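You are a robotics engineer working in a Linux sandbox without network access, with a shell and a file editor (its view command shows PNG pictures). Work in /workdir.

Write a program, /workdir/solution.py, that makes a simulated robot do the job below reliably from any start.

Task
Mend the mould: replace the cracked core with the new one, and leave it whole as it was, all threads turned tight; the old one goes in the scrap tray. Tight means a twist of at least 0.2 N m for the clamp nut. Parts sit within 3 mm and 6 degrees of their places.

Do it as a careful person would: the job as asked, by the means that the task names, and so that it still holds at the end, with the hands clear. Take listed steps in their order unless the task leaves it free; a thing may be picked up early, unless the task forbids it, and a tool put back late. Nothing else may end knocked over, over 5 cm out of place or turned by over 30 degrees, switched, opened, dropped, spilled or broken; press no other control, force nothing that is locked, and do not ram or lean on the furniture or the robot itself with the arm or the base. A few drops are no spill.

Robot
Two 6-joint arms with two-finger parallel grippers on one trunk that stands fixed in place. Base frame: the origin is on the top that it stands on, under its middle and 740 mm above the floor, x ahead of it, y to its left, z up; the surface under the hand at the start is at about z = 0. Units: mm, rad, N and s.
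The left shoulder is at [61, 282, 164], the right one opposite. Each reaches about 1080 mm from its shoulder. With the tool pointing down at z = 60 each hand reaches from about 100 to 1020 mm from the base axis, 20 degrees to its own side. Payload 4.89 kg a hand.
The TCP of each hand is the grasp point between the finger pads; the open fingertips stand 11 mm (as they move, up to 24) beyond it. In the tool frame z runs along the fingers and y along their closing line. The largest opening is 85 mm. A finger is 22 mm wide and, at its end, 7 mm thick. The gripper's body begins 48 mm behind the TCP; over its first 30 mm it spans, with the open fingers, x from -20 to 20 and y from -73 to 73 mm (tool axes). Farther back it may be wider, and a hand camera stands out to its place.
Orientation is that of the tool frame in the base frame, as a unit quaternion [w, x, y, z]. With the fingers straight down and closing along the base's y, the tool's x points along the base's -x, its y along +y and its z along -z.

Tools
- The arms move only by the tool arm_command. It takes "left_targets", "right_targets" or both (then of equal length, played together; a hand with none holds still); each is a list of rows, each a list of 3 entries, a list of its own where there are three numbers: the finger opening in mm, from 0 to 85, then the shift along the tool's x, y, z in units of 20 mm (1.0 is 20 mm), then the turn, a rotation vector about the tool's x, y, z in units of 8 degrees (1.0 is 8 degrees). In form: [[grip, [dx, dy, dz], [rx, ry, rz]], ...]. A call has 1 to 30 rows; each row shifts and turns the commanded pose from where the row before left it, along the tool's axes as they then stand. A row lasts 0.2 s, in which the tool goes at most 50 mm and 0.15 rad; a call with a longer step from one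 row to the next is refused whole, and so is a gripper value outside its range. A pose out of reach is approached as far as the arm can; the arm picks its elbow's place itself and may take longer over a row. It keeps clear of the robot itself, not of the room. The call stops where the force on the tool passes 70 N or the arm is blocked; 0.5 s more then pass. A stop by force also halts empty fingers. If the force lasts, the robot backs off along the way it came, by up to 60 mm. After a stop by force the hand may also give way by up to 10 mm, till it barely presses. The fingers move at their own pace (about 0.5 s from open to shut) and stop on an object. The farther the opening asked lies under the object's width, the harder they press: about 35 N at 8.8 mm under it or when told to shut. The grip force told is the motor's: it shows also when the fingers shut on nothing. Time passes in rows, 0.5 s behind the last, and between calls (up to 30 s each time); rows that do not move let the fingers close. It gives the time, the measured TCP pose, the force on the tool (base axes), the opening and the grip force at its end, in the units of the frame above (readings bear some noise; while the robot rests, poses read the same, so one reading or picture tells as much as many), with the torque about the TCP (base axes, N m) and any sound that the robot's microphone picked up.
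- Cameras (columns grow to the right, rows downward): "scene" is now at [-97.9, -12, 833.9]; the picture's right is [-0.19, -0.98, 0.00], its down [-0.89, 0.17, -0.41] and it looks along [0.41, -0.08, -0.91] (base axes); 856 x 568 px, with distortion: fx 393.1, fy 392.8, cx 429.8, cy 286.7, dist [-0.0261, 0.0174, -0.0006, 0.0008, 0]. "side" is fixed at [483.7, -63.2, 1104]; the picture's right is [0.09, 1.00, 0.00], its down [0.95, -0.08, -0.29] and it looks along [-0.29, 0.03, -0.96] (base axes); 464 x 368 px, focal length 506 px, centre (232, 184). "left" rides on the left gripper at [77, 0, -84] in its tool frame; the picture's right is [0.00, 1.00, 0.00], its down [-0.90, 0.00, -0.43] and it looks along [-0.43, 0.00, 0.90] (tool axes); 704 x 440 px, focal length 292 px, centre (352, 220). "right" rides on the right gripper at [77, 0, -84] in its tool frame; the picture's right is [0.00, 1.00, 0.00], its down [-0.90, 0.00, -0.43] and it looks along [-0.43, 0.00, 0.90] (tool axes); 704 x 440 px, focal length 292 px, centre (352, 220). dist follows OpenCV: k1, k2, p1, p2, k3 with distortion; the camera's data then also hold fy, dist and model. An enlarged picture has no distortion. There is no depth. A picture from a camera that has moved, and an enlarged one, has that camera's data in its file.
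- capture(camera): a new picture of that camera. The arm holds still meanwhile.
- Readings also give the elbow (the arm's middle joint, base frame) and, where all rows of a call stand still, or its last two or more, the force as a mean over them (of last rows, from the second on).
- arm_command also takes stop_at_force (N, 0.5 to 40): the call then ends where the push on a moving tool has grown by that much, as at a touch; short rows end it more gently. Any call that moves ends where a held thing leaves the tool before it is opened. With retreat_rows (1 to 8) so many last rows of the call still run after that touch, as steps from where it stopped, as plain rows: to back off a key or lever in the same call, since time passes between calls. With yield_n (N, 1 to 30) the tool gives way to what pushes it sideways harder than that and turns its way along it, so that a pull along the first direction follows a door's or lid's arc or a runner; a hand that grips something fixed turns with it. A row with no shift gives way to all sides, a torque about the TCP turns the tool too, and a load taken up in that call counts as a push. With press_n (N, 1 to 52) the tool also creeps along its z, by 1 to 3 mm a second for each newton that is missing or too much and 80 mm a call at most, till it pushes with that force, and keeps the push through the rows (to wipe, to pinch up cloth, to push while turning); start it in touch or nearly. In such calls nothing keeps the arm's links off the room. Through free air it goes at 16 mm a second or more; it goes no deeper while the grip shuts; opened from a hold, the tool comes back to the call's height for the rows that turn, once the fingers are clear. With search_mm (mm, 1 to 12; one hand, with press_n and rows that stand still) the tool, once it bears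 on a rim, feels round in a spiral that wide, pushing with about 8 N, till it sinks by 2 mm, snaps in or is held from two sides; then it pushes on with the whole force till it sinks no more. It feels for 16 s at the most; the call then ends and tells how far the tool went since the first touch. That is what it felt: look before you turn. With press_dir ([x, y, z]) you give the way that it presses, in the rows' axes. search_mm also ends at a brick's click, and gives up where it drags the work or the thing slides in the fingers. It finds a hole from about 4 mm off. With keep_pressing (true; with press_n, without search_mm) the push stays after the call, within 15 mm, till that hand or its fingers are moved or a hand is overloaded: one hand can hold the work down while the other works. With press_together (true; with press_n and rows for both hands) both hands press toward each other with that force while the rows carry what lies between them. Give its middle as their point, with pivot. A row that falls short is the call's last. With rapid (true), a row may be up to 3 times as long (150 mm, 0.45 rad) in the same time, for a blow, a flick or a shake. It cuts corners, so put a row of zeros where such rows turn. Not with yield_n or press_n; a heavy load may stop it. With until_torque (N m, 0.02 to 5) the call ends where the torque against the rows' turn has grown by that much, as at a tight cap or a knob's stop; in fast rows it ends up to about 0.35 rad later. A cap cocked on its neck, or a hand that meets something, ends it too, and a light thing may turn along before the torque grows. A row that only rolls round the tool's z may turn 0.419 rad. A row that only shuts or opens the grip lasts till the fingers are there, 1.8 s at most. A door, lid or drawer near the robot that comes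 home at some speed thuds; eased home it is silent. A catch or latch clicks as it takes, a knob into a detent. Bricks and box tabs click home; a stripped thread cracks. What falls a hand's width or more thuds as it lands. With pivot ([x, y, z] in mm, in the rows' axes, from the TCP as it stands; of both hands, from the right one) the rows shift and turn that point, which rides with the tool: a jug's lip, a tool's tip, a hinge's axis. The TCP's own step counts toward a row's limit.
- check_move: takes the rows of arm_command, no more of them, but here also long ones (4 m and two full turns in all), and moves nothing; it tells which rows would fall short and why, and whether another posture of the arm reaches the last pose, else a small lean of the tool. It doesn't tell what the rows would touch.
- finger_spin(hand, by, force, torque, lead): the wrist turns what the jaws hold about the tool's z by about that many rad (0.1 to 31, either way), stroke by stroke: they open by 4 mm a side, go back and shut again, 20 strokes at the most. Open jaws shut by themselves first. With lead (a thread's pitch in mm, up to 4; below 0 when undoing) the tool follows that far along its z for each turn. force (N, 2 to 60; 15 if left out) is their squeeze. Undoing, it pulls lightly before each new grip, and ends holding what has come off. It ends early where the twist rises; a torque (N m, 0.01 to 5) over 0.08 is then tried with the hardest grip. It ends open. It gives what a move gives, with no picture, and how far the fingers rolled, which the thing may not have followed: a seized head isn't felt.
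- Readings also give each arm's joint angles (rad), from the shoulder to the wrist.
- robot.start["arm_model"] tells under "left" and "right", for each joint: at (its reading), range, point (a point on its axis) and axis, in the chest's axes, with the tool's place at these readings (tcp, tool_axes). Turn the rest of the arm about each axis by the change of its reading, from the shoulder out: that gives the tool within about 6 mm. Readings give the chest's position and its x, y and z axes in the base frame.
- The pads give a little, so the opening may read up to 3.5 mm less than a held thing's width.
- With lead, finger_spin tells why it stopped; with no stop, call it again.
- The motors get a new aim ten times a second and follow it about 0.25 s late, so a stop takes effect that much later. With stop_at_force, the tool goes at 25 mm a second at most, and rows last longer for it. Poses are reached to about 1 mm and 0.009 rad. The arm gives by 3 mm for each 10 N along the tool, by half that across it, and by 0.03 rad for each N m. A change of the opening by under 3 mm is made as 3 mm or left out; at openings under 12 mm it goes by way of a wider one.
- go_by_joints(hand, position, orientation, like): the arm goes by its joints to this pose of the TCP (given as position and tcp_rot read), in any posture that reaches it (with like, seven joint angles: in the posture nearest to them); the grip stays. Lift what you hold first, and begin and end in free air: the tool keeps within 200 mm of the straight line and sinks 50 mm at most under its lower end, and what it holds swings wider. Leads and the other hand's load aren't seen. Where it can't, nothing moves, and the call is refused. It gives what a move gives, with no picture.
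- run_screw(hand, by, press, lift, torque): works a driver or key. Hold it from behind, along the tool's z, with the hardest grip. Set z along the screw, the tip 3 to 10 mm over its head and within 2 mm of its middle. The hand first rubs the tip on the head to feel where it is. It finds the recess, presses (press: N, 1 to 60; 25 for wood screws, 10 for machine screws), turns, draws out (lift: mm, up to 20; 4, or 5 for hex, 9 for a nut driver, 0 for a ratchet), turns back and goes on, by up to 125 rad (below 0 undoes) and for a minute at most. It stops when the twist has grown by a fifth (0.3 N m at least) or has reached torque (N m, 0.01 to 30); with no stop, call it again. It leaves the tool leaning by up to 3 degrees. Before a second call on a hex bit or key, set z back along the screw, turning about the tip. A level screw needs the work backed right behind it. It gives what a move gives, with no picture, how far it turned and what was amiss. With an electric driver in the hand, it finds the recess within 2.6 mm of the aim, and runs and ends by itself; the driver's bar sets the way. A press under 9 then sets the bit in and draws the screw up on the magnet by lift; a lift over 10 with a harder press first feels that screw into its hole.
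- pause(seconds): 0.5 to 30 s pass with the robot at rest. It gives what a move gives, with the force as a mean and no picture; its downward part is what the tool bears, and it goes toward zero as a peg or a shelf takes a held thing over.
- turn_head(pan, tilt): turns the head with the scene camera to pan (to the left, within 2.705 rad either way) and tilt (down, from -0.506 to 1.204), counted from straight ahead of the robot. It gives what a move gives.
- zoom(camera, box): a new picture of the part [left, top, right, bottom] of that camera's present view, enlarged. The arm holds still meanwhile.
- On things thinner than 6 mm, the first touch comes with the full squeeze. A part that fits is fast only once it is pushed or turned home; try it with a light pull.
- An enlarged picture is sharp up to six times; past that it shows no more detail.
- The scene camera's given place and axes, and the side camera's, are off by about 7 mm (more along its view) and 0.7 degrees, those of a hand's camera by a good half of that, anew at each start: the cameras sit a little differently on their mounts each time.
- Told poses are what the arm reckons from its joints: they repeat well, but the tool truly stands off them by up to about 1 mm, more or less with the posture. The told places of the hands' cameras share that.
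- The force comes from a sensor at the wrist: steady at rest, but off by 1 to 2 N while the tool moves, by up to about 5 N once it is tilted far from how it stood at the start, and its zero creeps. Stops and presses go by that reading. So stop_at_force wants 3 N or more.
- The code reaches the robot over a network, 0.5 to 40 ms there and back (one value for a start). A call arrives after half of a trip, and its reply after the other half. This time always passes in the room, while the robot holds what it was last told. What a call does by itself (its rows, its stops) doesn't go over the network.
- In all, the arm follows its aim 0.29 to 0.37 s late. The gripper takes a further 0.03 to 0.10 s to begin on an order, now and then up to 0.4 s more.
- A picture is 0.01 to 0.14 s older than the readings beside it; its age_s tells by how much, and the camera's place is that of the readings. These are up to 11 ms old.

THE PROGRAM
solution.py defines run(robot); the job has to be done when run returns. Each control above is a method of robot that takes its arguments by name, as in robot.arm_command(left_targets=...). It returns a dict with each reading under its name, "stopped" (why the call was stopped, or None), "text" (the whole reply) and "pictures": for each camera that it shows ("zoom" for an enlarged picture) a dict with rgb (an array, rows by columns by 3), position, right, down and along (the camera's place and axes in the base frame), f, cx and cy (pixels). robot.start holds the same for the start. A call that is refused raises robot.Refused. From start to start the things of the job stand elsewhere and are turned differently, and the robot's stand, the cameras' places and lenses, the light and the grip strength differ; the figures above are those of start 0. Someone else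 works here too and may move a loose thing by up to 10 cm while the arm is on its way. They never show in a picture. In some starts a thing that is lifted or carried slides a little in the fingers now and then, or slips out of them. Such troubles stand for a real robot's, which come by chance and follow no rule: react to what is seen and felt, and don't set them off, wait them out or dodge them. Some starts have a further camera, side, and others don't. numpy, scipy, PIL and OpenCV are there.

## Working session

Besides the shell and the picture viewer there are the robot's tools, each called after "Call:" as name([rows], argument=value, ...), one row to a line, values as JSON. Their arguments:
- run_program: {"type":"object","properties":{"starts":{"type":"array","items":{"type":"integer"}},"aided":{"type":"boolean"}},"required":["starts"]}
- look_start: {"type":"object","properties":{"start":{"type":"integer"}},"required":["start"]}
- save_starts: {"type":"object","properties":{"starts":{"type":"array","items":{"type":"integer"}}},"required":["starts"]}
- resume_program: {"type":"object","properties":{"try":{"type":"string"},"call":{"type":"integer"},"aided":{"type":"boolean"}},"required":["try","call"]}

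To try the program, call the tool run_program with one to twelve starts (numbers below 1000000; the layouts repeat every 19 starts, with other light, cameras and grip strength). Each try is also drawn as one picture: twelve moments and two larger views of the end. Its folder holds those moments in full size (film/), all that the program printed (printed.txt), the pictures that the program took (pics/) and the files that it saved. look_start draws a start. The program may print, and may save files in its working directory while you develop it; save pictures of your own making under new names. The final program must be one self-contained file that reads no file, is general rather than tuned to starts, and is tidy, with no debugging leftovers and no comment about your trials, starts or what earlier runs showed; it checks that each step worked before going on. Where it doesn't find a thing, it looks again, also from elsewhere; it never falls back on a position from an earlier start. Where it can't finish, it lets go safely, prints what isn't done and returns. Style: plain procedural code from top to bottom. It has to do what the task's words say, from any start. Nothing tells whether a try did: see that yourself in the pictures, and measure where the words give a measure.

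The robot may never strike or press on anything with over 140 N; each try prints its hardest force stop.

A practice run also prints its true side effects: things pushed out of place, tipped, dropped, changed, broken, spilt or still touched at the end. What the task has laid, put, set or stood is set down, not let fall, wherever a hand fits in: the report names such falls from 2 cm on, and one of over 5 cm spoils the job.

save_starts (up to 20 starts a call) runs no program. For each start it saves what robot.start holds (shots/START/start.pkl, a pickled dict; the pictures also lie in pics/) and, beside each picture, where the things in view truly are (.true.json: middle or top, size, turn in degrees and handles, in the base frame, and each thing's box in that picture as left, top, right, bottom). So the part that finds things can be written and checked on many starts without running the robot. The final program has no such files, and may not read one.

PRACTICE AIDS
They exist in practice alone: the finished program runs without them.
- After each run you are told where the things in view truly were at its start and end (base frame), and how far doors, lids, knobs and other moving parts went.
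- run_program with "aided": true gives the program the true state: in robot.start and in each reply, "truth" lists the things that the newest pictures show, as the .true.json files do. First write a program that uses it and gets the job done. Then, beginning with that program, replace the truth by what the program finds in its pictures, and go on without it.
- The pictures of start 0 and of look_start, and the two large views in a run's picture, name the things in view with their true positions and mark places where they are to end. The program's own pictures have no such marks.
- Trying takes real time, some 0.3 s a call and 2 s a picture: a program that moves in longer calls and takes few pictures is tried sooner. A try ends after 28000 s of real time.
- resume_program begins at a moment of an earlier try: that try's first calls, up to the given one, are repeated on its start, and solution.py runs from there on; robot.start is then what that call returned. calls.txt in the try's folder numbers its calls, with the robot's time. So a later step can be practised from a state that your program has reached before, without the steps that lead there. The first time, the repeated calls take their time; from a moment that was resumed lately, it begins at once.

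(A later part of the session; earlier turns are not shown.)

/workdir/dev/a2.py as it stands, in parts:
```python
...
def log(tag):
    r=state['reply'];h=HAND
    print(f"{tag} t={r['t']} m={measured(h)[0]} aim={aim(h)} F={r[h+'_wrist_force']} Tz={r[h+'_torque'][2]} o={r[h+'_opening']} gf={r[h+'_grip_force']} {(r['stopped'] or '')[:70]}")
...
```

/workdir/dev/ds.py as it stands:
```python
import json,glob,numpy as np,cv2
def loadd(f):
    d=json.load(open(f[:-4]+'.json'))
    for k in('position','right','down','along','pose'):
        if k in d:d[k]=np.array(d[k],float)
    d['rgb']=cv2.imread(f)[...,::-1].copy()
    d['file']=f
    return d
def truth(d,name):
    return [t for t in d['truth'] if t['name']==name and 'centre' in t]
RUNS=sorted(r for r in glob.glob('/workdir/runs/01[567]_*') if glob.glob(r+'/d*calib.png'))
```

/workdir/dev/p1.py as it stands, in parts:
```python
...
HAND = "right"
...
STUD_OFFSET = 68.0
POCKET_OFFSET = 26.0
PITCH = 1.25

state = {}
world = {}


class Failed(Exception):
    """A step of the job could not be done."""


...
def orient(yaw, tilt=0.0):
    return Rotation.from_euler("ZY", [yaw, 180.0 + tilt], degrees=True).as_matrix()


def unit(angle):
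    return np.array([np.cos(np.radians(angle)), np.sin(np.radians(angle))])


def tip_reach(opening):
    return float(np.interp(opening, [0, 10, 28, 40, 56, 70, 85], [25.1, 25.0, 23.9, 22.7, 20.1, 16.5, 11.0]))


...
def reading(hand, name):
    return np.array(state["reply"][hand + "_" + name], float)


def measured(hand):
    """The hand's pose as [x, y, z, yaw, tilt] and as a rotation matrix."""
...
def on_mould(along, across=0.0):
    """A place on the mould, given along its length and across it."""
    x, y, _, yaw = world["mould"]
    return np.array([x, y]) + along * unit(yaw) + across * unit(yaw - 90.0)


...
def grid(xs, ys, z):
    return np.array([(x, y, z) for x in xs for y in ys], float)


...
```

View /tmp/m1.png

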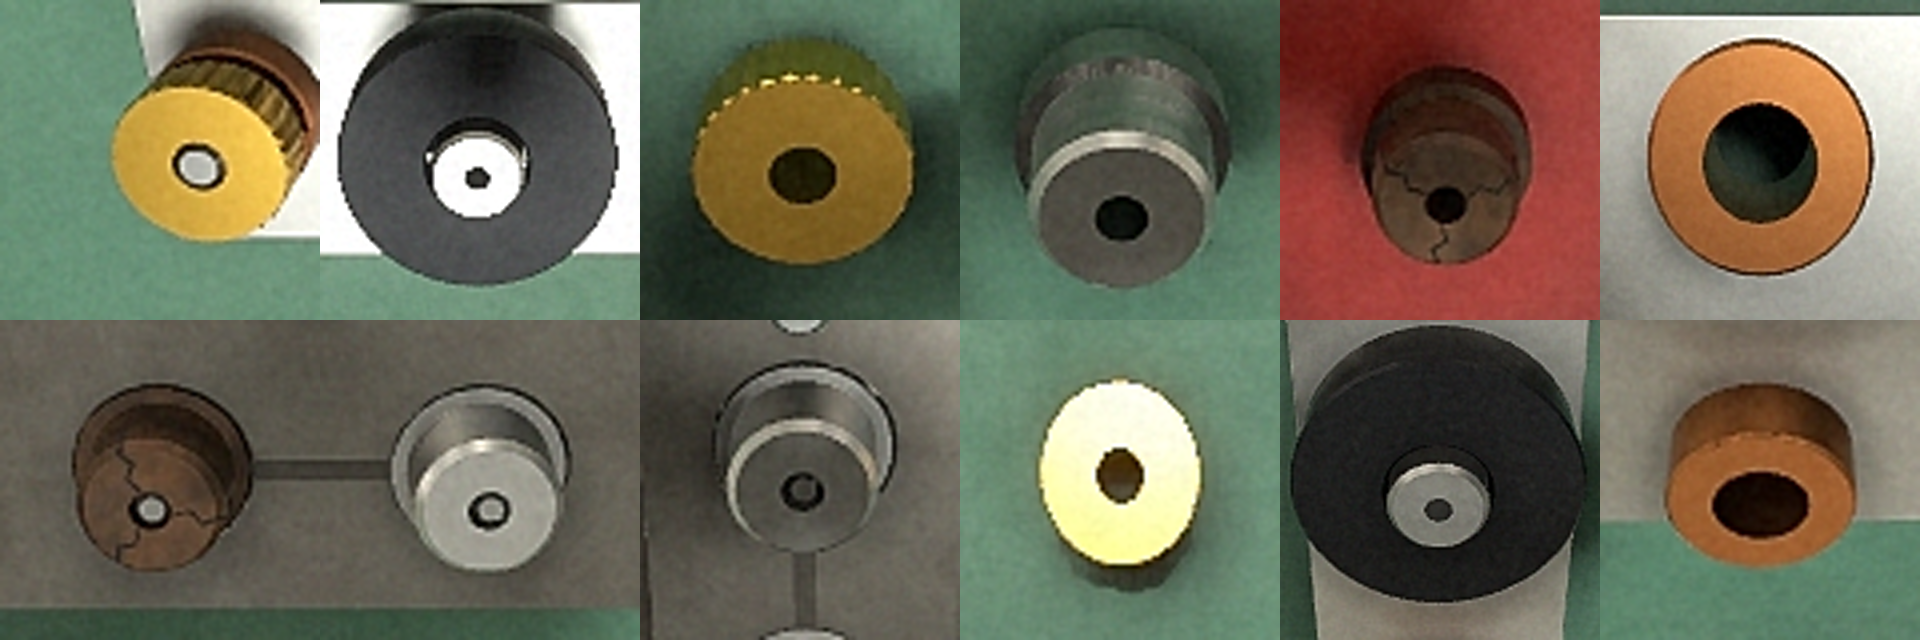

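```bash
cd /workdir/dev; cat > p2.py <<'E'


# ---------------------------------------------------------------- pictures

def place_camera(view):
    """Set the camera's place and axes from the told ones and the mount's measured error."""
    place, axes = view["told"]
    view["place"] = place + axes @ state["mount"][:3]
    view["axes"] = axes @ Rotation.from_rotvec(state["mount"][3:]).as_matrix()
    return view


def project(view, points):
    local = (points - view["place"]) @ view["axes"]
    return view["centre"] + view["f"] * local[..., :2] / np.maximum(local[..., 2:], 1.0)


def on_level(view, pixels, z):
    """The places at height z that these pixels look at."""
    flat = (np.asarray(pixels, float) - view["centre"]) / view["f"]
    rays = np.concatenate([flat, np.ones_like(flat[..., :1])], -1) @ view["axes"].T
    return (view["place"] + rays * (z - view["place"][2]) / np.minimum(rays[..., 2:], -0.05))[..., :2]


def ramp(value, low, high):
    return np.clip((value - low) / (high - low), 0.0, 1.0)


def finger_mask(view, shape, pose, opening):
    """1 where the gripper does not stand in the camera's way."""
    mask, tip, half = np.ones(shape, np.uint8), tip_reach(opening), opening / 2.0
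    finger = np.concatenate([grid((-12, 12), (half - 1, half + 9), tip + 1),
                             grid((-12, 12), (half - 2, half + 14), tip - 38)])
    link = np.concatenate([grid((-18, 18), (half - 6, half + 20), tip - 34), grid((20, 0), (8, 85), -50)])
    palm = grid((24, 0), (-70, 70), -44)
    for part in (finger, finger * [1, -1, 1], link, link * [1, -1, 1], palm):
        corners = project(view, pose[:3] + part @ orient(pose[3], pose[4]).T)
        cv2.fillConvexPoly(mask, cv2.convexHull(corners.round().astype(np.int32)), 0)
    return cv2.erode(mask, np.ones((7, 7), np.uint8)).astype(np.float32)


def develop(picture, pose, opening):
    """Turn a picture into layers that tell how much each pixel looks like each material."""
    view = place_camera({"told": (np.array(picture["position"], float),
                                  np.array([picture[k] for k in ("right", "down", "along")], float).T),
                         "f": float(picture["f"]), "centre": np.array([picture["cx"], picture["cy"]]) - 0.5})
    rgb = np.asarray(picture["rgb"], np.float32)
    red, green, blue = cv2.split(cv2.GaussianBlur(rgb, (0, 0), 0.9) + 6.0)
    warm, yellow = np.log(red / green), np.log(green / blue)
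    mat = (warm < -0.2) & (yellow > 0.03) & (green > 60)
    if mat.mean() > 0.1:
        state["tint"] = (np.median(warm[mat]) - MAT_COLOUR[0], np.median(yellow[mat]) - MAT_COLOUR[1],
                         np.median(green[mat]))
    warm, yellow, level = warm - state["tint"][0], yellow - state["tint"][1], green / state["tint"][2]
    glare = ramp(np.minimum(red, green), 235, 255)
    grey = ramp(warm, -0.16, -0.08) * ramp(warm, 0.24, 0.14) * ramp(np.abs(yellow - 0.04), 0.3, 0.2)
    layers = {
        "free": finger_mask(view, green.shape, pose, opening),
        "light": cv2.GaussianBlur(rgb[..., 0], (0, 0), 0.6) + 12.0,
        "mat": ramp(np.hypot(warm - MAT_COLOUR[0], yellow - MAT_COLOUR[1]), 0.2, 0.12) * ramp(level, 0.15, 0.25),
        "brass": np.maximum(ramp(yellow - warm, 0.12, 0.3) * ramp(warm, -0.12, -0.04) * ramp(yellow, 0.2, 0.4),
                            glare * ramp(yellow, 0.0, 0.15)),
        "copper": ramp(warm, 0.2, 0.35) * ramp(yellow, 0.25, 0.4) * ramp(level, 0.15, 0.3),
        "red": ramp(warm, 0.3, 0.5) * ramp(yellow, 0.35, 0.25),
        "rust": ramp(warm, 0.12, 0.22) * ramp(yellow, 0.1, 0.2) * ramp(warm - yellow, 0.4, 0.25) * ramp(level, 1.2, 0.9),
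        "steel": np.maximum(grey * ramp(level, 0.25, 0.4), glare),
        "paper": grey * ramp(level, 0.55, 0.75),
        "black": ramp(level, 0.7, 0.5) * ramp(warm, -0.22, -0.14) * ramp(warm, 0.25, 0.15)}
    view.update({name: layer.astype(np.float32) for name, layer in layers.items()})
    return view


def look():
    picture = state["robot"].capture(camera=HAND)["pictures"][HAND]
    return develop(picture, measured(HAND)[0], float(reading(HAND, "opening")))


def rings(radii, z, count=12, at=(0.0, 0.0)):
    return np.array([(*(at + r * unit(360.0 * (i + 0.5 * k) / count)), z)
                     for k, r in enumerate(radii) for i in range(count)])


def share(views, layer, points, poses, need=0.6):
    """The layer's mean over a thing's points for each pose (x, y, yaw); NaN where too few are in sight."""
    c, s = np.cos(np.radians(poses[:, 2:])), np.sin(np.radians(poses[:, 2:]))
    places = np.stack(np.broadcast_arrays(poses[:, :1] + c * points[:, 0] - s * points[:, 1],
                                          poses[:, 1:2] + s * points[:, 0] + c * points[:, 1], points[:, 2]), -1)
    total = weight = 0.0
    for view in views:
        pixels = project(view, places).astype(np.float32)
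        free = cv2.remap(view["free"], pixels, None, cv2.INTER_NEAREST)
        total = total + (free * cv2.remap(view[layer], pixels, None, cv2.INTER_LINEAR,
                                          borderMode=cv2.BORDER_REPLICATE)).sum(1)
        weight = weight + free.sum(1)
    return np.where(weight >= need * len(points), total / np.maximum(weight, 1e-6), np.nan)


def poses_around(pose, reach, step, turn=0.0, turn_step=1.0):
    shifts = np.arange(-np.floor(reach / step), reach / step + 1e-6) * step
    turns = np.arange(-np.floor(turn / turn_step), turn / turn_step + 1e-6) * turn_step
    return np.asarray(pose, float) + np.stack(np.meshgrid(shifts, shifts, turns), -1).reshape(-1, 3)


def rate(score, poses):
    return np.nan_to_num(np.concatenate([score(poses[i:i + 8000]) for i in range(0, len(poses), 8000)]), nan=-1.0)


def best_fit(score, poses, step, turn_step=0.0, rounds=3):
    """The pose that scores highest, refined between the given ones, and its score."""
    for _ in range(rounds):
        best = poses[rate(score, poses).argmax()]
        step, turn_step = step / 2.0, turn_step / 2.0
        poses = poses_around(best, 2 * step, step, 2 * turn_step, turn_step or 1.0)
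    values = rate(score, poses)
    return poses[values.argmax()], float(values.max())


def seeds(view, mask, z, step, turns=(0.0,)):
    """Poses on a grid, wherever the mask's pixels fall on the level z over the bench."""
    rows, columns = np.nonzero(mask & (view["free"] > 0))
    cells = np.unique((on_level(view, np.stack([columns, rows], -1), z) / step).round(), axis=0) * step
    cells = cells[(cells[:, 0] > BENCH[0]) & (cells[:, 0] < BENCH[1]) & (np.abs(cells[:, 1]) < BENCH[2])]
    return np.array([(*cell, turn) for cell in cells for turn in turns]).reshape(-1, 3)


def hole_edge(view, radius, z, poses, width=0.8):
    """How much darker it is just inside a circle than just outside it, from 0 to 1."""
    inner = share([view], "light", rings([radius - width], z, 24), poses, 1.0)
    outer = share([view], "light", rings([radius + width], z, 24), poses, 1.0)
    return 1.0 - inner / outer


def centre_of_hole(view, xy, radius, z, reach):
    pose, value = best_fit(lambda poses: hole_edge(view, radius, z, poses),
                           poses_around([*xy, 0.0], reach, 0.5), 0.5)
    return pose[:2] if value > 0.15 else None


# ---------------------------------------------------------------- finding things

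def find_leaflet(views):
    """The middle of the leaflet's foot and the way it leans."""
    lean = np.array([np.cos(np.radians(63.0)), 0.0, np.sin(np.radians(63.0))])

    def sheet(places):
        return np.array([up * lean + [0.0, aside, 0.0] for aside, up in places])

    inside = sheet([(a, 5) for a in range(-200, 201, 25)] + [(a, up) for a in (-204, 204) for up in range(20, 200, 25)])
    outside = np.concatenate([grid([-7], range(-200, 201, 25), 0),
                              sheet([(a, up) for a in (-218, 218) for up in range(20, 200, 25)])])
    body = sheet([(a, up) for a in range(-180, 181, 60) for up in range(20, 200, 50)])

    def score(poses):
        return (share(views, "paper", inside, poses) + share(views, "mat", outside, poses)
                + 1.0 - share(views, "mat", body, poses)) / 3.0

    poses = np.array([(x, y, yaw) for x in range(150, 660, 8) for y in range(-400, 520, 40)
                      for yaw in range(-45, 46, 3)], float)
    pose = poses[rate(score, poses).argmax()]
    poses = np.concatenate([poses_around([*(pose[:2] + aside * unit(pose[2] + 90)), pose[2]], 6, 3, 3, 1.5)
                            for aside in range(-160, 161, 10)])
    pose, value = best_fit(score, poses, 4.0, 1.5)
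    return pose if value > 0.72 else None


def mould_score(view, poses):
    nuts = [share([view], "brass", rings((7, 11), NUT_TOP, 8, (side * STUD_OFFSET, 0)), poses) for side in (-1, 1)]
    ring = share([view], "black", rings((15, 22), 111), poses)
    sprue = share([view], "steel", rings([5.5], SPRUE_TOP, 8), poses)
    return (nuts[0] * nuts[1]) ** 0.5 * (0.7 * ring + 0.3 * sprue)


def find_mould(views):
    """The closed mould, by its two brass nuts and the black ring between them."""
    best = (None, 0.5)
    for view in views:
        dark = cv2.morphologyEx((view["black"] > 0.5).astype(np.uint8), cv2.MORPH_CLOSE, np.ones((15, 15)))
        poses = seeds(view, dark > 0, 111, 5.0)
        poses = poses[rate(lambda p: share([view], "black", rings((15, 22), 111), p)
                           * share([view], "steel", rings([4.0], SPRUE_TOP, 6), p), poses) > 0.25]
        if len(poses):
            poses = np.concatenate([poses + [0, 0, yaw] for yaw in range(0, 180, 4)])
            best = max(best, best_fit(lambda p: mould_score(view, p), poses, 5.0, 4.0), key=lambda fit: fit[1])
    return best[0]


def mould_marks(view):
    """The stud ends and the sprue's bore as (along, z, pixel), as far as they are in sight."""
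    x, y, _, yaw = world["mould"]
    pose, value = best_fit(lambda p: mould_score(view, p), poses_around([x, y, yaw], 24, 3, 6, 3), 3.0, 3.0)
    marks = []
    for along, z, radius in ((-STUD_OFFSET, NUT_TOP, 4.3), (STUD_OFFSET, NUT_TOP, 4.3), (0.0, SPRUE_TOP, 2.1)):
        xy = pose[:2] + along * unit(pose[2])
        layer, radii = ("brass", (7, 10, 12)) if along else ("steel", (4, 6, 7))
        xy = best_fit(lambda p: share([view], layer, rings(radii, z), p) * hole_edge(view, radius, z, p),
                      poses_around([*xy, 0.0], 9, 0.75), 0.75, rounds=0)[0][:2]
        xy = centre_of_hole(view, xy, radius, z, 1.0) if value > 0.4 else None
        if xy is not None:
            marks.append((along, z, project(view, np.array([*xy, z]))))
    return marks


def calibrate(views):
    """Solve for the camera's mount and the mould's place together; returns the misfit in pixels."""
    sightings = [(view, mould_marks(view)) for view in views]
    if sum(len(marks) >= 2 for _, marks in sightings) < 3:
        return np.inf

    def misses(values):
        state["mount"], world["mould"] = values[:6], np.array([*values[6:8], 0.0, values[8]])
        found = [project(place_camera(view), np.array([*on_mould(along), z])) - pixel
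                 for view, marks in sightings for along, z, pixel in marks]
        return np.concatenate([*found, values[:3] / 12.0, values[3:6] / 0.02])

    fit = least_squares(misses, [*state["mount"], *world["mould"][[0, 1, 3]]], loss="soft_l1", f_scale=0.7,
                        x_scale=[1, 1, 1, 0.01, 0.01, 0.01, 1, 1, 1])
    return float(np.percentile(np.abs(misses(fit.x)[:-6]), 80))


def find_tray(view):
    """The red tray's middle and turn."""
    outline = np.array([(x, y) for x in (-55, -28, 0, 28, 55) for y in (-50, 50)]
                       + [(x, y) for x in (-65, 65) for y in (-40, -14, 14, 40)], float)
    inward = np.sign(outline) * (np.abs(outline) == [65, 50])
    inside = np.concatenate([np.c_[outline - 4 * inward, np.full(18, 32.0)], np.c_[outline * 0.6, np.full(18, 4.0)]])
    outside = np.c_[outline + 5 * inward, np.full(18, 32.0)]
    poses = seeds(view, cv2.erode((view["red"] > 0.5).astype(np.uint8), np.ones((9, 9))) > 0, 10, 8.0, range(0, 180, 10))
    if not len(poses):
        return None
    pose, value = best_fit(lambda p: share([view], "red", inside, p, 0.75) - 0.4 * share([view], "red", outside, p),
                           poses, 8.0, 10.0)
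    return pose if value > 0.7 else None


def find_plate(view, yaw):
    """The cavity plate lying on the bench, turned as near to yaw as its shape allows."""
    def score(poses):
        bushes = [share([view], "copper", rings((10, 12.5), 36, 8, (side * STUD_OFFSET, 0)), poses) for side in (-1, 1)]
        return share([view], "black", rings((15, 22), 41), poses) * np.sqrt(np.fmax(*bushes) * np.fmin(*bushes))

    poses = seeds(view, view["steel"] > 0.5, 46, 4.0)
    poses = poses[rate(lambda p: share([view], "black", rings((15, 22), 41), p), poses) > 0.6] if len(poses) else poses
    if not len(poses):
        return None
    pose, value = best_fit(score, np.concatenate([poses + [0, 0, yaw + t] for t in range(-90, 90, 4)]), 4.0, 4.0)
    if value < 0.6:
        return None
    middle = centre_of_hole(view, pose[:2], 2.1, 46, 3.0)
    if middle is None:
        return pose
    ends = [(side, centre_of_hole(view, middle + side * STUD_OFFSET * unit(pose[2]), 7.3, 36, 4.0)) for side in (-1, 1)]
    way = sum((side * (end - middle) for side, end in ends if end is not None), unit(pose[2]) * 1e-3)
    return np.array([*middle, pose[2] + (np.degrees(np.arctan2(way[1], way[0])) - pose[2] + 180) % 360 - 180])


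def find_round_parts(view, kind, floor=0.0):
    """Places of all parts of this kind that stand upright on the level given, best match first."""
    part = PARTS[kind]
    top, radius, bore = floor + part["height"], part["radius"], part["bore"]
    face = rings((bore + 2.5, radius - 2.5), top)

    def score(poses):
        hole = 1.0 - share([view], "light", rings([bore * 0.4], top, 4), poses) / share([view], "light", face, poses)
        rim = rings([radius + 3.0], top, 16)
        edge = 1.0 - share([view], part["colour"], rim, poses)
        return share([view], part["colour"], face, poses, 0.9) * ramp(hole, 0.1, 0.5) * ramp(edge, 0.0, 0.6)

    light = view["light"]
    pits = (light < 0.85 * cv2.blur(light, (21, 21))) & (cv2.blur(view[part["colour"]], (21, 21)) > 0.15)
    poses, found = seeds(view, pits, top, 1.5), []
    values = rate(score, poses) if len(poses) else np.zeros(0)
    while len(poses) and values.max() > 0.45:
        best = poses[values.argmax()]
        xy = centre_of_hole(view, best[:2], bore, top, 1.5)
        if xy is not None:
            found.append((xy, float(values.max())))
        values[np.linalg.norm(poses[:, :2] - best[:2], axis=1) < radius] = 0.0
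    return found
E
python3 - <<'E'
s=open('/workdir/dev/p1.py').read()
s=s.replace("PITCH = 1.25\n","""PITCH = 1.25
NUT_TOP = 121.0
SPRUE_TOP = 116.0
BENCH = (-130.0, 700.0, 620.0)
MAT_COLOUR = (-0.31, 0.16)
PARTS = {"nut": {"colour": "brass", "radius": 14.0, "bore": 4.3, "height": 15.0},
         "core": {"colour": "steel", "radius": 12.0, "bore": 3.1, "height": 26.0},
         "scrap": {"colour": "rust", "radius": 12.0, "bore": 3.1, "height": 26.0}}
""")
open('/workdir/dev/p1.py','w').write(s)
E
cat > t1.py <<'E'
import sys,time;sys.path.insert(0,'/workdir/dev')
from ds import *
exec(open('/workdir/dev/p1.py').read()+open('/workdir/dev/p2.py').read())
np.set_printoptions(precision=1,suppress=True,linewidth=200)
def dv(f):
    d=loadd(f);v=develop(d,d['pose'],d['opening']);v['d']=d;return v
def setup(r,verbose=True):
    state.update(mount=np.zeros(6),tint=(0,0,140));world.clear();world.update(things={},closed=True)
    t0=time.time()
    S=[dv(f) for f in sorted(glob.glob(r+'/d*survey.png'))]
    m=find_mould(S);t1=time.time()
    world['mould']=np.array([m[0],m[1],0,m[2]])
    C=[dv(f) for f in sorted(glob.glob(r+'/d*calib.png'))]
    e=calibrate(C);t2=time.time()
    T={t['name']:t for v in S for t in v['d']['truth'] if 'centre' in t}
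    c=T['cavity plate']['centre'][:2]
    if verbose:print(r[-11:],'coarse',m-[*c,90],'fine',(world['mould'][[0,1,3]]-[*c,90]).round(2).tolist(),'mount',state['mount'][:3],np.degrees(state['mount'][3:]),'e',round(e,2),[len(mould_marks(v)) for v in C],'t',round(t1-t0,1),round(t2-t1,1))
    for v in S:place_camera(v)
    return S,C,T
if __name__=='__main__':
  for r in RUNS:
    S,C,T=setup(r)
    t0=time.time();l=find_leaflet(S[:2]);t=T['leaflet'];a=t['yaw']+90
    print('    leaflet',None if l is None else (l-[*(np.array(t['centre'][:2])-96*unit(a)),a]),round(time.time()-t0,1),end=' ')
    t0=time.time();tr=[find_tray(v) for v in S];t=T['scrap tray']
    print('tray',[None if p is None else str(np.array([*(p[:2]-t['centre'][:2]),(p[2]-t['yaw']+90)%180-90])) for p in tr],round(time.time()-t0,1))
    t0=time.time();t=T['new core']
    print('    core',[[(str(xy-t['centre'][:2]),round(s,2)) for xy,s in find_round_parts(v,'core')] for v in S],round(time.time()-t0,1))
E
python3 t1.py
```

```text
/015_start1 coarse [ 3.8 -5.   0.5] fine [0.17, 0.21, 0.04] mount [ 1.3 -3.6 -7.5] [-0.1  0.3  0.1] e 0.22 [3, 3, 3, 3, 3, 3, 3, 3, 2, 3] t 3.9 2.8
    leaflet [ 26.  -65.4  -2.1] 1.8 tray ['[-2.   0.   2.5]', '[-4. -2.  0.]', '[-3.  7.  0.]', '[-2. 13.  0.]', '[1. 5. 0.]', '[4. 5. 0.]'] 0.5
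    core [[('[-0.4  1.8]', 1.0), ('[ 217.1 -507.2]', 0.57), ('[ -1.2 -14.4]', 0.45)], [('[-1.   1.2]', 0.98), ('[-227.3   10.9]', 0.62), ('[-240.4   37.7]', 0.6)], [('[0.1 1.2]', 1.0), ('[ 56.6 208.4]', 0.98), ('[  3.3 276.2]', 0.7), ('[74.2 79.7]', 0.68), ('[ 77.2 228.2]', 0.56), ('[ 4.  79.9]', 0.54), ('[ 74.3 180.9]', 0.51), ('[-0.7 13.9]', 0.5)], [('[ 57.1 142.9]', 1.0), ('[0.3 2.2]', 1.0), ('[ 74.2 280.6]', 0.68), ('[ 4.2 85.2]', 0.67), ('[-90.8 639.2]', 0.58), ('[ 78.8 125.4]', 0.58), ('[  3.9 280.8]', 0.52), ('[-80.4 400.5]', 0.49), ('[ 49.4 248.9]', 0.49), ('[-32.6 624.1]', 0.45)], [('[0.4 0.4]', 1.0), ('[  9.2 278.4]', 0.8), ('[ 61.1 163.4]', 0.65), ('[ 61.1 197.6]', 0.65), ('[ 61. 212.]', 0.63), ('[277.6 181.8]', 0.62), ('[ 61.1 176.4]', 0.6), ('[ 79.7 278.5]', 0.6), ('[ 60.8 147.4]', 0.6), ('[-174.8   48.5]', 0.58), ('[80.1 82.1]', 0.58), ('[ 61.  189.6]', 0.57), ('[ 18.4 150.1]', 0.54), ('[ 60.8 139.4]', 0.53), ('[ 61.1 226.4]', 0.51), ('[303.4 115. ]', 0.51), ('[-197.7   60.2]', 0.5), ('[ 3.6 14.6]', 0.5), ('[ 96.  277.4]', 0.49), ('[50.9 85.4]', 0.49), ('[ 49.2 264.6]', 0.47), ('[ 96.  265.4]', 0.46)], [('[0.2 0.4]', 1.0), ('[ -5.9 231.2]', 0.85), ('[ 6.4 78. ]', 0.68), ('[ 78.4 273.3]', 0.66), ('[12.4  8.1]', 0.62), ('[ 29.5 236.2]', 0.59), ('[78.8 77.7]', 0.57), ('[243.9 250.5]', 0.57), ('[12.4 -7.1]', 0.52), ('[-16.5 198.6]', 0.51), ('[-123.1 -489.4]', 0.5), ('[94.7 73.1]', 0.49), ('[ -4.8 125.3]', 0.47), ('[-308.9   66.5]', 0.47), ('[94.7 86.8]', 0.47), ('[-188.7   65.6]', 0.46), ('[-15.2 255.1]', 0.46)]] 2.2
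016_start11 coarse [3.8 0.6 0. ] fine [-0.36, 0.17, 0.13] mount [ 0.3 -3.3 -2.3] [ 0.4 -0.1 -0.1] e 0.27 [3, 3, 3, 3] t 2.2 1.1
    leaflet None 2.2 tray ['[-6.   0.   2.2]', '[-15.   -3.   17.2]', '[ 2.   5.  -0.2]', '[ 0.  -1.  -0.2]'] 0.3
    core [[('[-145.3   53.6]', 0.61), ('[-2.8  1.2]', 0.61)], [('[-51.5 -59.5]', 0.87), ('[-2.2  1.4]', 0.83), ('[-74.8  60.2]', 0.58)], [('[0.1 0.4]', 1.0), ('[-64.9  60.5]', 0.75), ('[-137.2   60.4]', 0.62), ('[ -65.4 -137. ]', 0.52), ('[ -50.1 -132.8]', 0.47), ('[-50.6  57.2]', 0.46)], [('[-0.6  0.6]', 0.97), ('[-129.2   17.9]', 0.93), ('[-67.2  53.6]', 0.66), ('[ -65.6 -140.8]', 0.6), ('[-136.7 -140.4]', 0.59), ('[-147.9  -12.1]', 0.57), ('[ -63.6 -156.8]', 0.51), ('[-146.8   36.6]', 0.47), ('[ -50.8 -136.2]', 0.47), ('[-98.8  25. ]', 0.46)]] 0.7
016_start16 coarse [ 2.5  2.5 -1. ] fine [-0.23, 0.01, -0.45] mount [ 2.  -3.3 10.6] [0.1 0.5 0.2] e 0.26 [3, 3, 3, 3] t 2.1 1.4
    leaflet [ 1.3 -5.1 -0.4] 1.9 tray ['[-4.  -1.   1.2]', '[-6.  5.  0.]', '[ 1. 18.  0.]', '[ 1.   0.  -1.2]'] 0.3
    core [[('[ 1.9 -0.8]', 0.99), ('[-39.2  37.3]', 0.77), ('[-100.5   54.3]', 0.63)], [('[-0.6 -0.8]', 0.99), ('[-42.6 -60. ]', 0.81), ('[-32.1  60.8]', 0.58), ('[-104.2 -134.5]', 0.51), ('[-27.8 -84.3]', 0.5)], [('[-97.8  64. ]', 0.7), ('[ -27.2 -134. ]', 0.58), ('[ 140.3 -221.7]', 0.55), ('[-45.  -70.9]', 0.51), ('[-9.5 60.9]', 0.49), ('[-45.5 -45.5]', 0.48), ('[ 129.4 -150. ]', 0.48), ('[-44.9 -80.5]', 0.48)], [('[1.4 0.5]', 1.0), ('[ -97.3 -137.2]', 0.57), ('[  -9.6 -138.2]', 0.5), ('[-119.2   24.3]', 0.5), ('[-129.7   -8.7]', 0.49), ('[-80.   24.5]', 0.48)]] 1.2
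/016_start8 coarse [  3.8 -10.    1. ] fine [0.23, -0.28, 0.33] mount [ 5.6 -3.1 -7.8] [0.3 0.5 0.1] e 0.22 [3, 3, 3, 3] t 2.4 1.1
    leaflet [ 0.4 -3.1  0.1] 1.8 tray ['[-3.  -3.  -0.2]', '[-4.   2.  -0.2]', '[ 4.   6.  -0.2]', '[ 2.  -2.  -0.2]'] 0.3
    core [[('[-1.2 -1.1]', 1.0), ('[217.8 207.8]', 0.8), ('[139.8 214.4]', 0.69), ('[211.6  19.8]', 0.62), ('[  4.6 -15.6]', 0.61)], [('[ 0.8 -1.2]', 1.0), ('[220.3 116.6]', 1.0), ('[-2.8 12.2]', 0.55), ('[231.1  89.4]', 0.53), ('[143.3  26.2]', 0.5), ('[212.5 223.2]', 0.49), ('[231.6 144.2]', 0.48), ('[142.2 222. ]', 0.46)], [('[ 2.2 -0.7]', 0.98), ('[219.2 222.6]', 0.75), ('[220.6  26.4]', 0.66), ('[297.9 121.4]', 0.5), ('[235.3 218.1]', 0.49), ('[206.5  40.6]', 0.48), ('[190.5  25.9]', 0.47), ('[-83.9  49.4]', 0.47), ('[236.6  29.9]', 0.47), ('[301.4  39.8]', 0.45)], [('[140.1 197.3]', 0.98), ('[ 1.  -0.9]', 0.95), ('[218.  216.9]', 0.73), ('[125.8 162.9]', 0.56), ('[295.1 153.3]', 0.52), ('[148.   21.3]', 0.51), ('[219.2  21.6]', 0.49), ('[-85.4 393.9]', 0.48), ('[298.1  84.2]', 0.48), ('[291.  197.4]', 0.48), ('[235.4  15.6]', 0.48), ('[204.6  90.8]', 0.47), ('[218.6   6. ]', 0.46)]] 1.4
017_start10 coarse [ 6.2  0.  -1.5] fine [0.37, -0.38, -0.7] mount [ 0.  -5.4  3.3] [0.2 0.  0. ] e 0.19 [3, 3, 3, 3] t 1.7 1.0
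    leaflet [ 4.3 -8.7  0.6] 1.6 tray ['[-3. -4.  0.]', '[-7.   4.  -1.2]', '[1. 6. 0.]', '[ 1.  -1.  -1.2]'] 0.3
    core [[('[3.3 0.4]', 1.0)], [('[-0.6  0.4]', 1.0), ('[ 79.  178.1]', 1.0), ('[85.8 54.5]', 0.62), ('[ 17.6 251.3]', 0.62), ('[ 95.6 151.6]', 0.53), ('[-4.2 12.4]', 0.47)], [('[1.  2.2]', 1.0), ('[10.9 12.8]', 0.74), ('[21.  56.9]', 0.56), ('[ 75.6 115.4]', 0.54), ('[ 75.5 123.9]', 0.53), ('[ 94.5 252.4]', 0.51), ('[ 75.7 138.8]', 0.5), ('[108.8  54.6]', 0.49), ('[ 75.6 161.2]', 0.47), ('[-163.2  -16.5]', 0.46), ('[15.9 -1.1]', 0.46), ('[68.7 73.1]', 0.46)], [('[4.3 1.8]', 0.97), ('[  3.4 259.8]', 0.65), ('[ 97.9 245.2]', 0.56), ('[ 79.7 196.1]', 0.47), ('[180.3 249.9]', 0.46)]] 1.2
017_start12 coarse [-1.2 -1.2  0. ] fine [-0.13, -0.4, 0.14] mount [ 1.2 -0.9 -0.2] [-0. -0. -0.] e 0.13 [3, 3, 3, 3] t 1.5 1.1
    leaflet [ 1.6 -4.1  1.1] 1.5 tray ['[-1.  -2.   0.5]', '[ 1.   7.  -0.8]', '[-1.   0.  -0.8]', '[3. 0. 3.]'] 0.3
    core [[('[ 0.  -0.6]', 1.0), ('[ 66.2 256.9]', 0.92), ('[  5.  261.4]', 0.63), ('[75.8 65.7]', 0.59), ('[ 5.7 65.6]', 0.51), ('[ 83.6 274.4]', 0.47), ('[ 34.1 258.4]', 0.46)], [('[0.9 0.2]', 1.0), ('[  6.1 268.6]', 0.68), ('[ 67.4 164.2]', 0.66), ('[ 84.6 140.1]', 0.6), ('[ 6.6 72.5]', 0.59), ('[ 85.  189.1]', 0.54)], [('[ 0.6 -0.6]', 1.0), ('[ 81.6 268.4]', 0.68), ('[ 64.6 209.4]', 0.68), ('[ 64.6 188.8]', 0.66), ('[82.2 72.2]', 0.66), ('[ 64.8 174.3]', 0.64), ('[277.   75.9]', 0.64), ('[ 64.7 161.2]', 0.63), ('[ 64.9 140.9]', 0.61), ('[ 64.8 151.8]', 0.61), ('[295.8  -6.9]', 0.6), ('[ 64.9 127.2]', 0.56), ('[ 4.6 13. ]', 0.56), ('[ 10.5 270.8]', 0.55), ('[-171.3   93.4]', 0.54), ('[15.9  1.1]', 0.52), ('[ 53.2 258.6]', 0.51), ('[ 26.4 183.5]', 0.51), ('[ 19.6 -88.1]', 0.5), ('[ 98.1 265.6]', 0.5), ('[ 26.4 147.4]', 0.49), ('[41.1 68.6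]', 0.48), ('[292.    9.2]', 0.48), ('[ 98.1 258.4]', 0.46)], [('[-11.6 242.1]', 1.0), ('[-0.2 -0.9]', 1.0), ('[ 81.4 261.3]', 0.68), ('[11.  66.4]', 0.67), ('[ 26.2 241.9]', 0.61), ('[255. 148.]', 0.59), ('[14.4  2.9]', 0.59), ('[-22.4 207.6]', 0.55), ('[-194.5   34.2]', 0.55), ('[97.6 64.8]', 0.48), ('[13.5 51. ]', 0.48), ('[ 26.2 204.8]', 0.46)]] 1.4
017_start13 coarse [ 4.4 -1.2 -1. ] fine [1.37, 1.04, -0.14] mount [ 2.8 -3.2 -2.8] [ 0.1 -0.2 -0.1] e 0.26 [3, 3, 3, 3] t 1.7 0.9
    leaflet [ 6.4  2.4 -0.3] 2.0 tray ['[-2.   2.  -1.2]', '[0. 6. 0.]', '[2.  6.  2.5]', '[ 4. -1.  0.]'] 0.3
    core [[('[2.3 1.4]', 1.0), ('[ 33.4 293.8]', 0.83), ('[-44.9 282.9]', 0.62)], [('[0.9 2.2]', 1.0), ('[ 31.6 199.6]', 1.0), ('[23.8 92.6]', 0.59), ('[ 58.  292.9]', 0.54), ('[ 44.4 172.5]', 0.54), ('[-45.9 289.2]', 0.53), ('[ 96.1 -67.1]', 0.5), ('[106.1 -72.4]', 0.47), ('[ -5.4 210.9]', 0.46), ('[ 57.9 302.4]', 0.46), ('[ 39.8 228.1]', 0.46), ('[ 80.1 122.4]', 0.45)], [('[2.1 1.6]', 1.0), ('[30.6 92.4]', 0.69), ('[ 30.9 288.8]', 0.66), ('[ 4.1 15.7]', 0.63), ('[-40.2  93.1]', 0.59), ('[ 96.9 -45.8]', 0.54), ('[-270.7   66.9]', 0.47), ('[46.5 94.6]', 0.47), ('[ 143.1 -119.1]', 0.46), ('[100.1 -72.9]', 0.45)], [('[3.1 1.1]', 1.0), ('[ 31.5 281.8]', 0.88), ('[-45.5 278.2]', 0.85), ('[13.5 -9.8]', 0.58), ('[94.2 38.6]', 0.51), ('[93.2 67.7]', 0.48), ('[ 93.8 105.1]', 0.48), ('[-39.4  86.6]', 0.46), ('[-32.4 269.9]', 0.45)]] 1.5
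017_start15 coarse [-1.9  8.8  0. ] fine [0.46, -0.17, -0.08] mount [ 1.9 -0.3  6.7] [0.1 0.1 0. ] e 0.15 [3, 3, 3, 3] t 1.3 1.0
    leaflet [ 2.1 -4.9  0.3] 1.8 tray ['[-1.  -2.   1.2]', '[0. 4. 0.]', '[2. 4. 0.]', '[ 2. -1.  0.]'] 0.3
    core [[('[ 0.7 -0.1]', 1.0), ('[88.9 31.2]', 0.46)], [('[0.1 0.3]', 1.0), ('[88.6 36.9]', 0.93), ('[ 2.9 13.6]', 0.77), ('[ 18.1 234.4]', 0.67), ('[12.2  7.1]', 0.51)], [('[0.2 0.2]', 1.0), ('[10.5 12.7]', 0.66), ('[ 257.1 -159.4]', 0.61), ('[22.7 38.1]', 0.58), ('[265.2 -77.2]', 0.51), ('[ 93.8 234.1]', 0.49), ('[110.2  38.2]', 0.48), ('[111.5 232.6]', 0.47), ('[ 27.8 127.9]', 0.46), ('[ 73.5 157.2]', 0.45), ('[73.1 97.2]', 0.45)], [('[ 94.9 227.1]', 0.55), ('[265.2 -82.4]', 0.48), ('[ 23.9 180.5]', 0.46), ('[ 260.8 -128.8]', 0.45)]] 1.1
017_start17 coarse [-7.5 -6.9 -0.5] fine [-1.09, -0.13, -0.17] mount [ 5.7 -0.1  9.5] [-0.1 -0.2 -0.1] e 0.32 [3, 3, 3, 3] t 1.4 1.0
    leaflet [-4.  -4.6 -0.1] 1.8 tray [None, None, '[ 17.  -16.  -11.8]', '[16.   4.  -0.5]'] 0.2
    core [[('[-2.5  1.4]', 1.0), ('[83.6 86.9]', 0.88), ('[ 39.5 105.9]', 0.81), ('[ 38.9 -89.2]', 0.59), ('[109.4 -89.8]', 0.53), ('[ 517.5 -214. ]', 0.46)], [('[-4.2  0. ]', 1.0), ('[ 0.8 12.4]', 0.81), ('[108.5 111.8]', 0.73), ('[ 368.4 -198.1]', 0.72), ('[ 38.2 112.3]', 0.67), ('[ 37.2 -84. ]', 0.63), ('[ 81.8 -10.4]', 0.53), ('[116.8  90.2]', 0.49), ('[115.8 -38.9]', 0.47), ('[116.   46.6]', 0.47), ('[116.4  62.7]', 0.47), ('[116.4  71.1]', 0.46), ('[8.9 2.9]', 0.46)], [('[ 46.4 113.8]', 0.77), ('[ 95.9 -26.4]', 0.58), ('[116.4 -82.2]', 0.55), ('[ 346.5 -175.5]', 0.55), ('[116.4 114.2]', 0.55), ('[96.9 17.5]', 0.52), ('[97.1 -1.6]', 0.52), ('[ 329.8 -104.4]', 0.51), ('[133.8 111.9]', 0.5), ('[96.8 40.5]', 0.49), ('[ 12.6 338.9]', 0.49), ('[133.8 103.4]', 0.48), ('[326.6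 -90.6]', 0.47), ('[-89.9  -8.1]', 0.46), ('[105.2  95.5]', 0.46), ('[87.1 97.7]', 0.45)], [('[ 9.9 76.5]', 0.82), ('[ 46.4 -87.1]', 0.66), ('[50.5 78.6]', 0.54), ('[97.4  3.7]', 0.52), ('[ 48.4 -66.2]', 0.52), ('[97.1 -6.6]', 0.51), ('[ 97.2 -18.4]', 0.51), ('[118.2 108.2]', 0.5), ('[97.3 17.4]', 0.48), ('[50.5 41.5]', 0.47), ('[134.6 -88.6]', 0.47)]] 1.3
/017_start2 coarse [-2.5 -8.1  0. ] fine [-0.2, 0.22, -0.05] mount [ -4.5   2.1 -11.3] [-0.2  0.1  0.1] e 0.22 [3, 3, 3, 3] t 1.5 1.1
    leaflet [-0.4 -0.8 -0.5] 1.7 tray ['[-3.  -1.   0.2]', '[1.  4.  0.2]', '[5.  4.  0.2]', '[6.  1.  0.2]'] 0.3
    core [[('[-0.8  1.1]', 1.0), ('[-51.2 211.2]', 0.79), ('[-112.1  216.4]', 0.53), ('[-41.5  20.4]', 0.49)], [('[-0.7  0.7]', 1.0), ('[-51.6 119.8]', 0.84), ('[-111.8  222.9]', 0.59), ('[-35.8  94.9]', 0.58), ('[-33.5 143.8]', 0.56), ('[-112.1   26.8]', 0.52)], [('[0.3 0.4]', 1.0), ('[ 6.2 14.4]', 0.72), ('[-105.8  224.6]', 0.71), ('[-35.3 224.2]', 0.7), ('[-346.8   52.1]', 0.61), ('[-76.1  22.8]', 0.57), ('[-62.1 210.9]', 0.54), ('[-53.2 143.8]', 0.54), ('[-53.2 113.9]', 0.54), ('[-53.2  92.9]', 0.54), ('[-88.6 133.8]', 0.52), ('[ 124.6 -153.4]', 0.5), ('[-88.2 104.1]', 0.5), ('[-35.6  26.4]', 0.5), ('[-18.9 209.4]', 0.49), ('[-53.5 162.6]', 0.49), ('[-18.9 222.9]', 0.49), ('[-284.2   -2.5]', 0.49), ('[153.6  22. ]', 0.48), ('[-18.7  30.1]', 0.47)], [('[0.5 0.2]', 1.0), ('[-126.4  192.9]', 0.62), ('[-34.9 216.1]', 0.61), ('[-106.2   21.5]', 0.57), ('[-137.3  159.2]', 0.54), ('[139.4 -71. ]', 0.54), ('[-91.5 196.9]', 0.52), ('[-91.9 154.8]', 0.51), ('[-104.4   45. ]', 0.48), ('[  9.2 -11.4]', 0.48), ('[-18.8  21.9]', 0.47), ('[ 127.5 -138.9]', 0.46), ('[-35.4   6.1]', 0.46), ('[142.  -58.6]', 0.45)]] 1.3
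/017_start3 coarse [-0.6  1.9  0. ] fine [-0.09, -0.2, 0.43] mount [-1.8 -1.7  3. ] [-0.2 -0.1 -0. ] e 0.31 [3, 3, 3, 3] t 1.5 0.9
    leaflet [-0.   6.  -0.2] 1.6 tray ['[-2. -2.  1.]', '[ 4.   4.  -1.5]', '[5. 2. 1.]', '[ 5.  -1.  -0.2]'] 0.3
    core [[('[-2.2  0.6]', 0.72), ('[-84.8 208.8]', 0.55)], [('[0.8 0.8]', 0.72), ('[-66.3 138.5]', 0.46)], [('[ 1.9 -1.1]', 0.92), ('[-80.8  21. ]', 0.52), ('[-66.1 202. ]', 0.5), ('[-118.9  122.5]', 0.49), ('[-47.4   7.3]', 0.49), ('[79.4  2.4]', 0.46)], [('[-0.2 -1.4]', 0.99)]] 0.9
/017_start4 coarse [ 0.6  5.  -0.5] fine [0.11, 0.25, 0.41] mount [-2.6 -1.4  3. ] [ 0.  -0.3 -0.1] e 0.23 [3, 3, 3, 3] t 1.5 0.9
    leaflet [-0.5  0.   0.2] 1.5 tray ['[-4.   0.   0.2]', '[-2.   7.   0.2]', '[3.  6.  0.2]', '[-1. -1. -1.]'] 0.3
    core [[('[-2.4 -0.2]', 1.0), ('[183.1 132.8]', 0.84), ('[106. 118.]', 0.5), ('[171.8  75.8]', 0.46)], [('[186.4  38. ]', 0.99), ('[0.1 0. ]', 0.74), ('[180.5 -70.9]', 0.55), ('[200.6  11.8]', 0.51), ('[108.9 125.4]', 0.48), ('[201.   62.6]', 0.46), ('[14.1  2.4]', 0.45)], [('[-0.8 -1.4]', 1.0), ('[185.5 -71.6]', 0.69), ('[12.4  6.8]', 0.59), ('[184.  124.7]', 0.58), ('[ 296. -247.]', 0.57), ('[ 295.9 -162.4]', 0.53), ('[201.6 -68.9]', 0.47), ('[-119.8  -99.1]', 0.46)], [('[105.1 114.1]', 0.86), ('[-2.6 -1.7]', 0.82), ('[182.2 117.5]', 0.72), ('[136.1 120.9]', 0.46)]] 1.1
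/017_start5 coarse [-1.2  0.6 -1.5] fine [-0.41, -0.21, -0.27] mount [-0.7 -0.5  4.8] [ 0.1 -0.   0. ] e 0.29 [3, 3, 3, 3] t 1.7 0.8
    leaflet [ 0.9 -4.4 -0.3] 1.5 tray ['[-2. -3.  0.]', '[-4.   6.  -1.2]', '[-1.   2.   1.2]', '[ 0. -1.  0.]'] 0.3
    core [[('[0.9 0.2]', 1.0)], [('[-0.1  0.5]', 1.0), ('[-2.6 13.7]', 0.68), ('[ 51.2 319.8]', 0.6), ('[121.1 123.4]', 0.6), ('[ 380.9 -441.4]', 0.54), ('[ 50.8 123.4]', 0.48)], [('[-2.1  0.1]', 0.87), ('[104.2 224. ]', 0.56), ('[104.2 208.5]', 0.55), ('[104.1 177.6]', 0.53), ('[104.3 240. ]', 0.51), ('[104.1 197.2]', 0.5), ('[223.6 291.2]', 0.49), ('[141.9 127.1]', 0.48), ('[ 91.6 140.7]', 0.47), ('[-81.8 -12.9]', 0.47), ('[141.9 134.6]', 0.46), ('[16.9  0.9]', 0.46), ('[105.  269.5]', 0.46), ('[219.9 310.9]', 0.46)], [('[-1.2  0.9]', 0.81), ('[105.5 194. ]', 0.59), ('[105.5 204.7]', 0.56), ('[126.7 313.5]', 0.48), ('[105.7 242.1]', 0.45), ('[222.9 290.7]', 0.45)]] 1.2
/017_start6 coarse [-0.6  0.   0. ] fine [0.05, 0.45, -0.34] mount [-1.8 -0.2  0.2] [ 0. -0.  0.] e 0.36 [3, 3, 3, 3] t 1.6 0.9
    leaflet [ 0.6 -4.8 -0.1] 1.4 tray ['[-1.  -1.  -1.2]', '[-5.   3.   1.2]', '[-1.  6.  0.]', '[ 2.   1.  -1.2]'] 0.3
    core [[('[0.1 0.4]', 1.0), ('[ 29.2 258.2]', 0.93), ('[-62.8 262.2]', 0.83), ('[ 5.9 65.7]', 0.5)], [('[ 26.4 164.6]', 1.0), ('[-2.3  0.2]', 1.0), ('[-10.7 183.1]', 0.5)], [('[-1.1  0. ]', 1.0), ('[ 12.2 268.6]', 0.8), ('[11.1 72.4]', 0.77), ('[-59.2 271.9]', 0.62), ('[ 3.9 15.6]', 0.6), ('[-343.5 -300.1]', 0.56), ('[-7.7 73.9]', 0.55), ('[119.9  88.2]', 0.53), ('[124.4 101.2]', 0.47), ('[-340.6   34.6]', 0.46), ('[109.4 -80.2]', 0.46)], [('[-47.6 242.2]', 1.0), ('[0.2 0.4]', 1.0), ('[ 13.5 261.9]', 0.82), ('[-58.   67.6]', 0.61), ('[12.6 67.2]', 0.53), ('[-64.5 260.7]', 0.53), ('[14.5 -2.1]', 0.51), ('[121.5  80.2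]', 0.5), ('[-16.4 246.5]', 0.49), ('[-66.9 208.6]', 0.48), ('[ -5.4 128.8]', 0.47), ('[118.3   3.6]', 0.46), ('[14.6 51.9]', 0.46)]] 1.0
/017_start7 coarse [ 5.   3.8 -0.5] fine [-0.32, 0.58, -0.55] mount [-1.7 -2.3 -3.3] [ 0.2 -0.3 -0.1] e 0.21 [3, 3, 3, 3] t 1.5 0.9
    leaflet [ 2.5 -2.5 -0.4] 1.4 tray ['[-2. -2.  0.]', '[-6. -1.  0.]', '[-18.  -7.  20.]', '[ 1.   1.  -1.2]'] 0.2
    core [[('[1.6 0.2]', 1.0)], [('[-2.   0.8]', 1.0), ('[16.7 56.5]', 0.93), ('[-52.  253.7]', 0.63), ('[-5.  14.7]', 0.51), ('[69.  86.4]', 0.51), ('[-53.9  57.2]', 0.49), ('[  81.  -109.2]', 0.46), ('[ 27.1 229.8]', 0.46)], [('[-0.8  3. ]', 1.0), ('[ 5.3 16.1]', 0.76), ('[  2.9 199.8]', 0.58), ('[  3.1 110.9]', 0.56), ('[13.5  1.6]', 0.5), ('[39.7 61.1]', 0.49), ('[ 114.8 -179.9]', 0.49), ('[ 77.2 -19.4]', 0.49), ('[  73.6 -108.2]', 0.45)], [('[1.7 2.9]', 1.0), ('[  4.8 120.7]', 0.5), ('[ 79.8 -23.1]', 0.49), ('[81.  91.8]', 0.48), ('[  9.1 -11. ]', 0.47), ('[  4.8 130.8]', 0.46)]] 1.4
/017_start9 coarse [-3.1  0.6 -0.5] fine [-0.41, -0.04, -0.33] mount [-1.5  0.7 -3.6] [-0.1  0.2  0.1] e 0.14 [3, 3, 3, 3] t 1.5 0.9
    leaflet [-0.4 -4.9  0.1] 1.7 tray ['[-5.  -1.  -0.8]', '[-3.  -1.  -0.8]', '[0.  5.  0.5]', '[ 1.  -2.  -0.8]'] 0.3
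    core [[('[-0.9  0.1]', 1.0), ('[ 31.1 167.6]', 0.53), ('[-38.8 379.6]', 0.53)], [('[-2.6  0.1]', 0.97), ('[ 35.  266.6]', 0.75), ('[ 16.1 165.6]', 0.5), ('[ 30.  385.7]', 0.47), ('[ -4.2 165.5]', 0.46)], [('[-1.5  1.6]', 0.86), ('[ 37.8 388. ]', 0.52), ('[ -6.6 287.1]', 0.5), ('[-34.8 388.8]', 0.48), ('[ 52.5 383.3]', 0.48), ('[ 51.5 191.2]', 0.46), ('[ 36.2 190.7]', 0.45)], [('[-0.2  0.9]', 0.78), ('[10.1 11.4]', 0.54), ('[ 31.4 170.4]', 0.51), ('[ 53.3 179.6]', 0.51), ('[ 17.2 170.9]', 0.49), ('[ 38.7 170.1]', 0.48), ('[ 37.8 382. ]', 0.47), ('[-52.3 312.8]', 0.46)]] 0.8
```

```bash
cd /workdir; grep -rhi "short" runs/0*/printed.txt | cut -c1-420 | sort | uniq | awk 'NR%6==1' | head -12; grep -rhi "search\|spiral" runs/0*/printed.txt | cut -c1-400 | head -3
```

```text
40 -90 -45 right hand would fall short: row 3 (row 3: the arm would meet the robot's body; short by 101.0 mm and 0.0 rad; no clear posture reaches the last pose from here; it does with the tool turned by [0.0, 0
75 0 90 right hand would fall short: row 3 (row 3: the arm would meet the robot's body; short by 41.0 mm and 0.0 rad; no clear posture reaches the last pose from here)
rad 220 90 right hand would fall short: row 2 (row 2: the arm would meet the robot's body; short by 31.0 mm and 0.0 rad; no clear posture reaches the last pose from here; it does with the tool turned by [0.0, -0
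```

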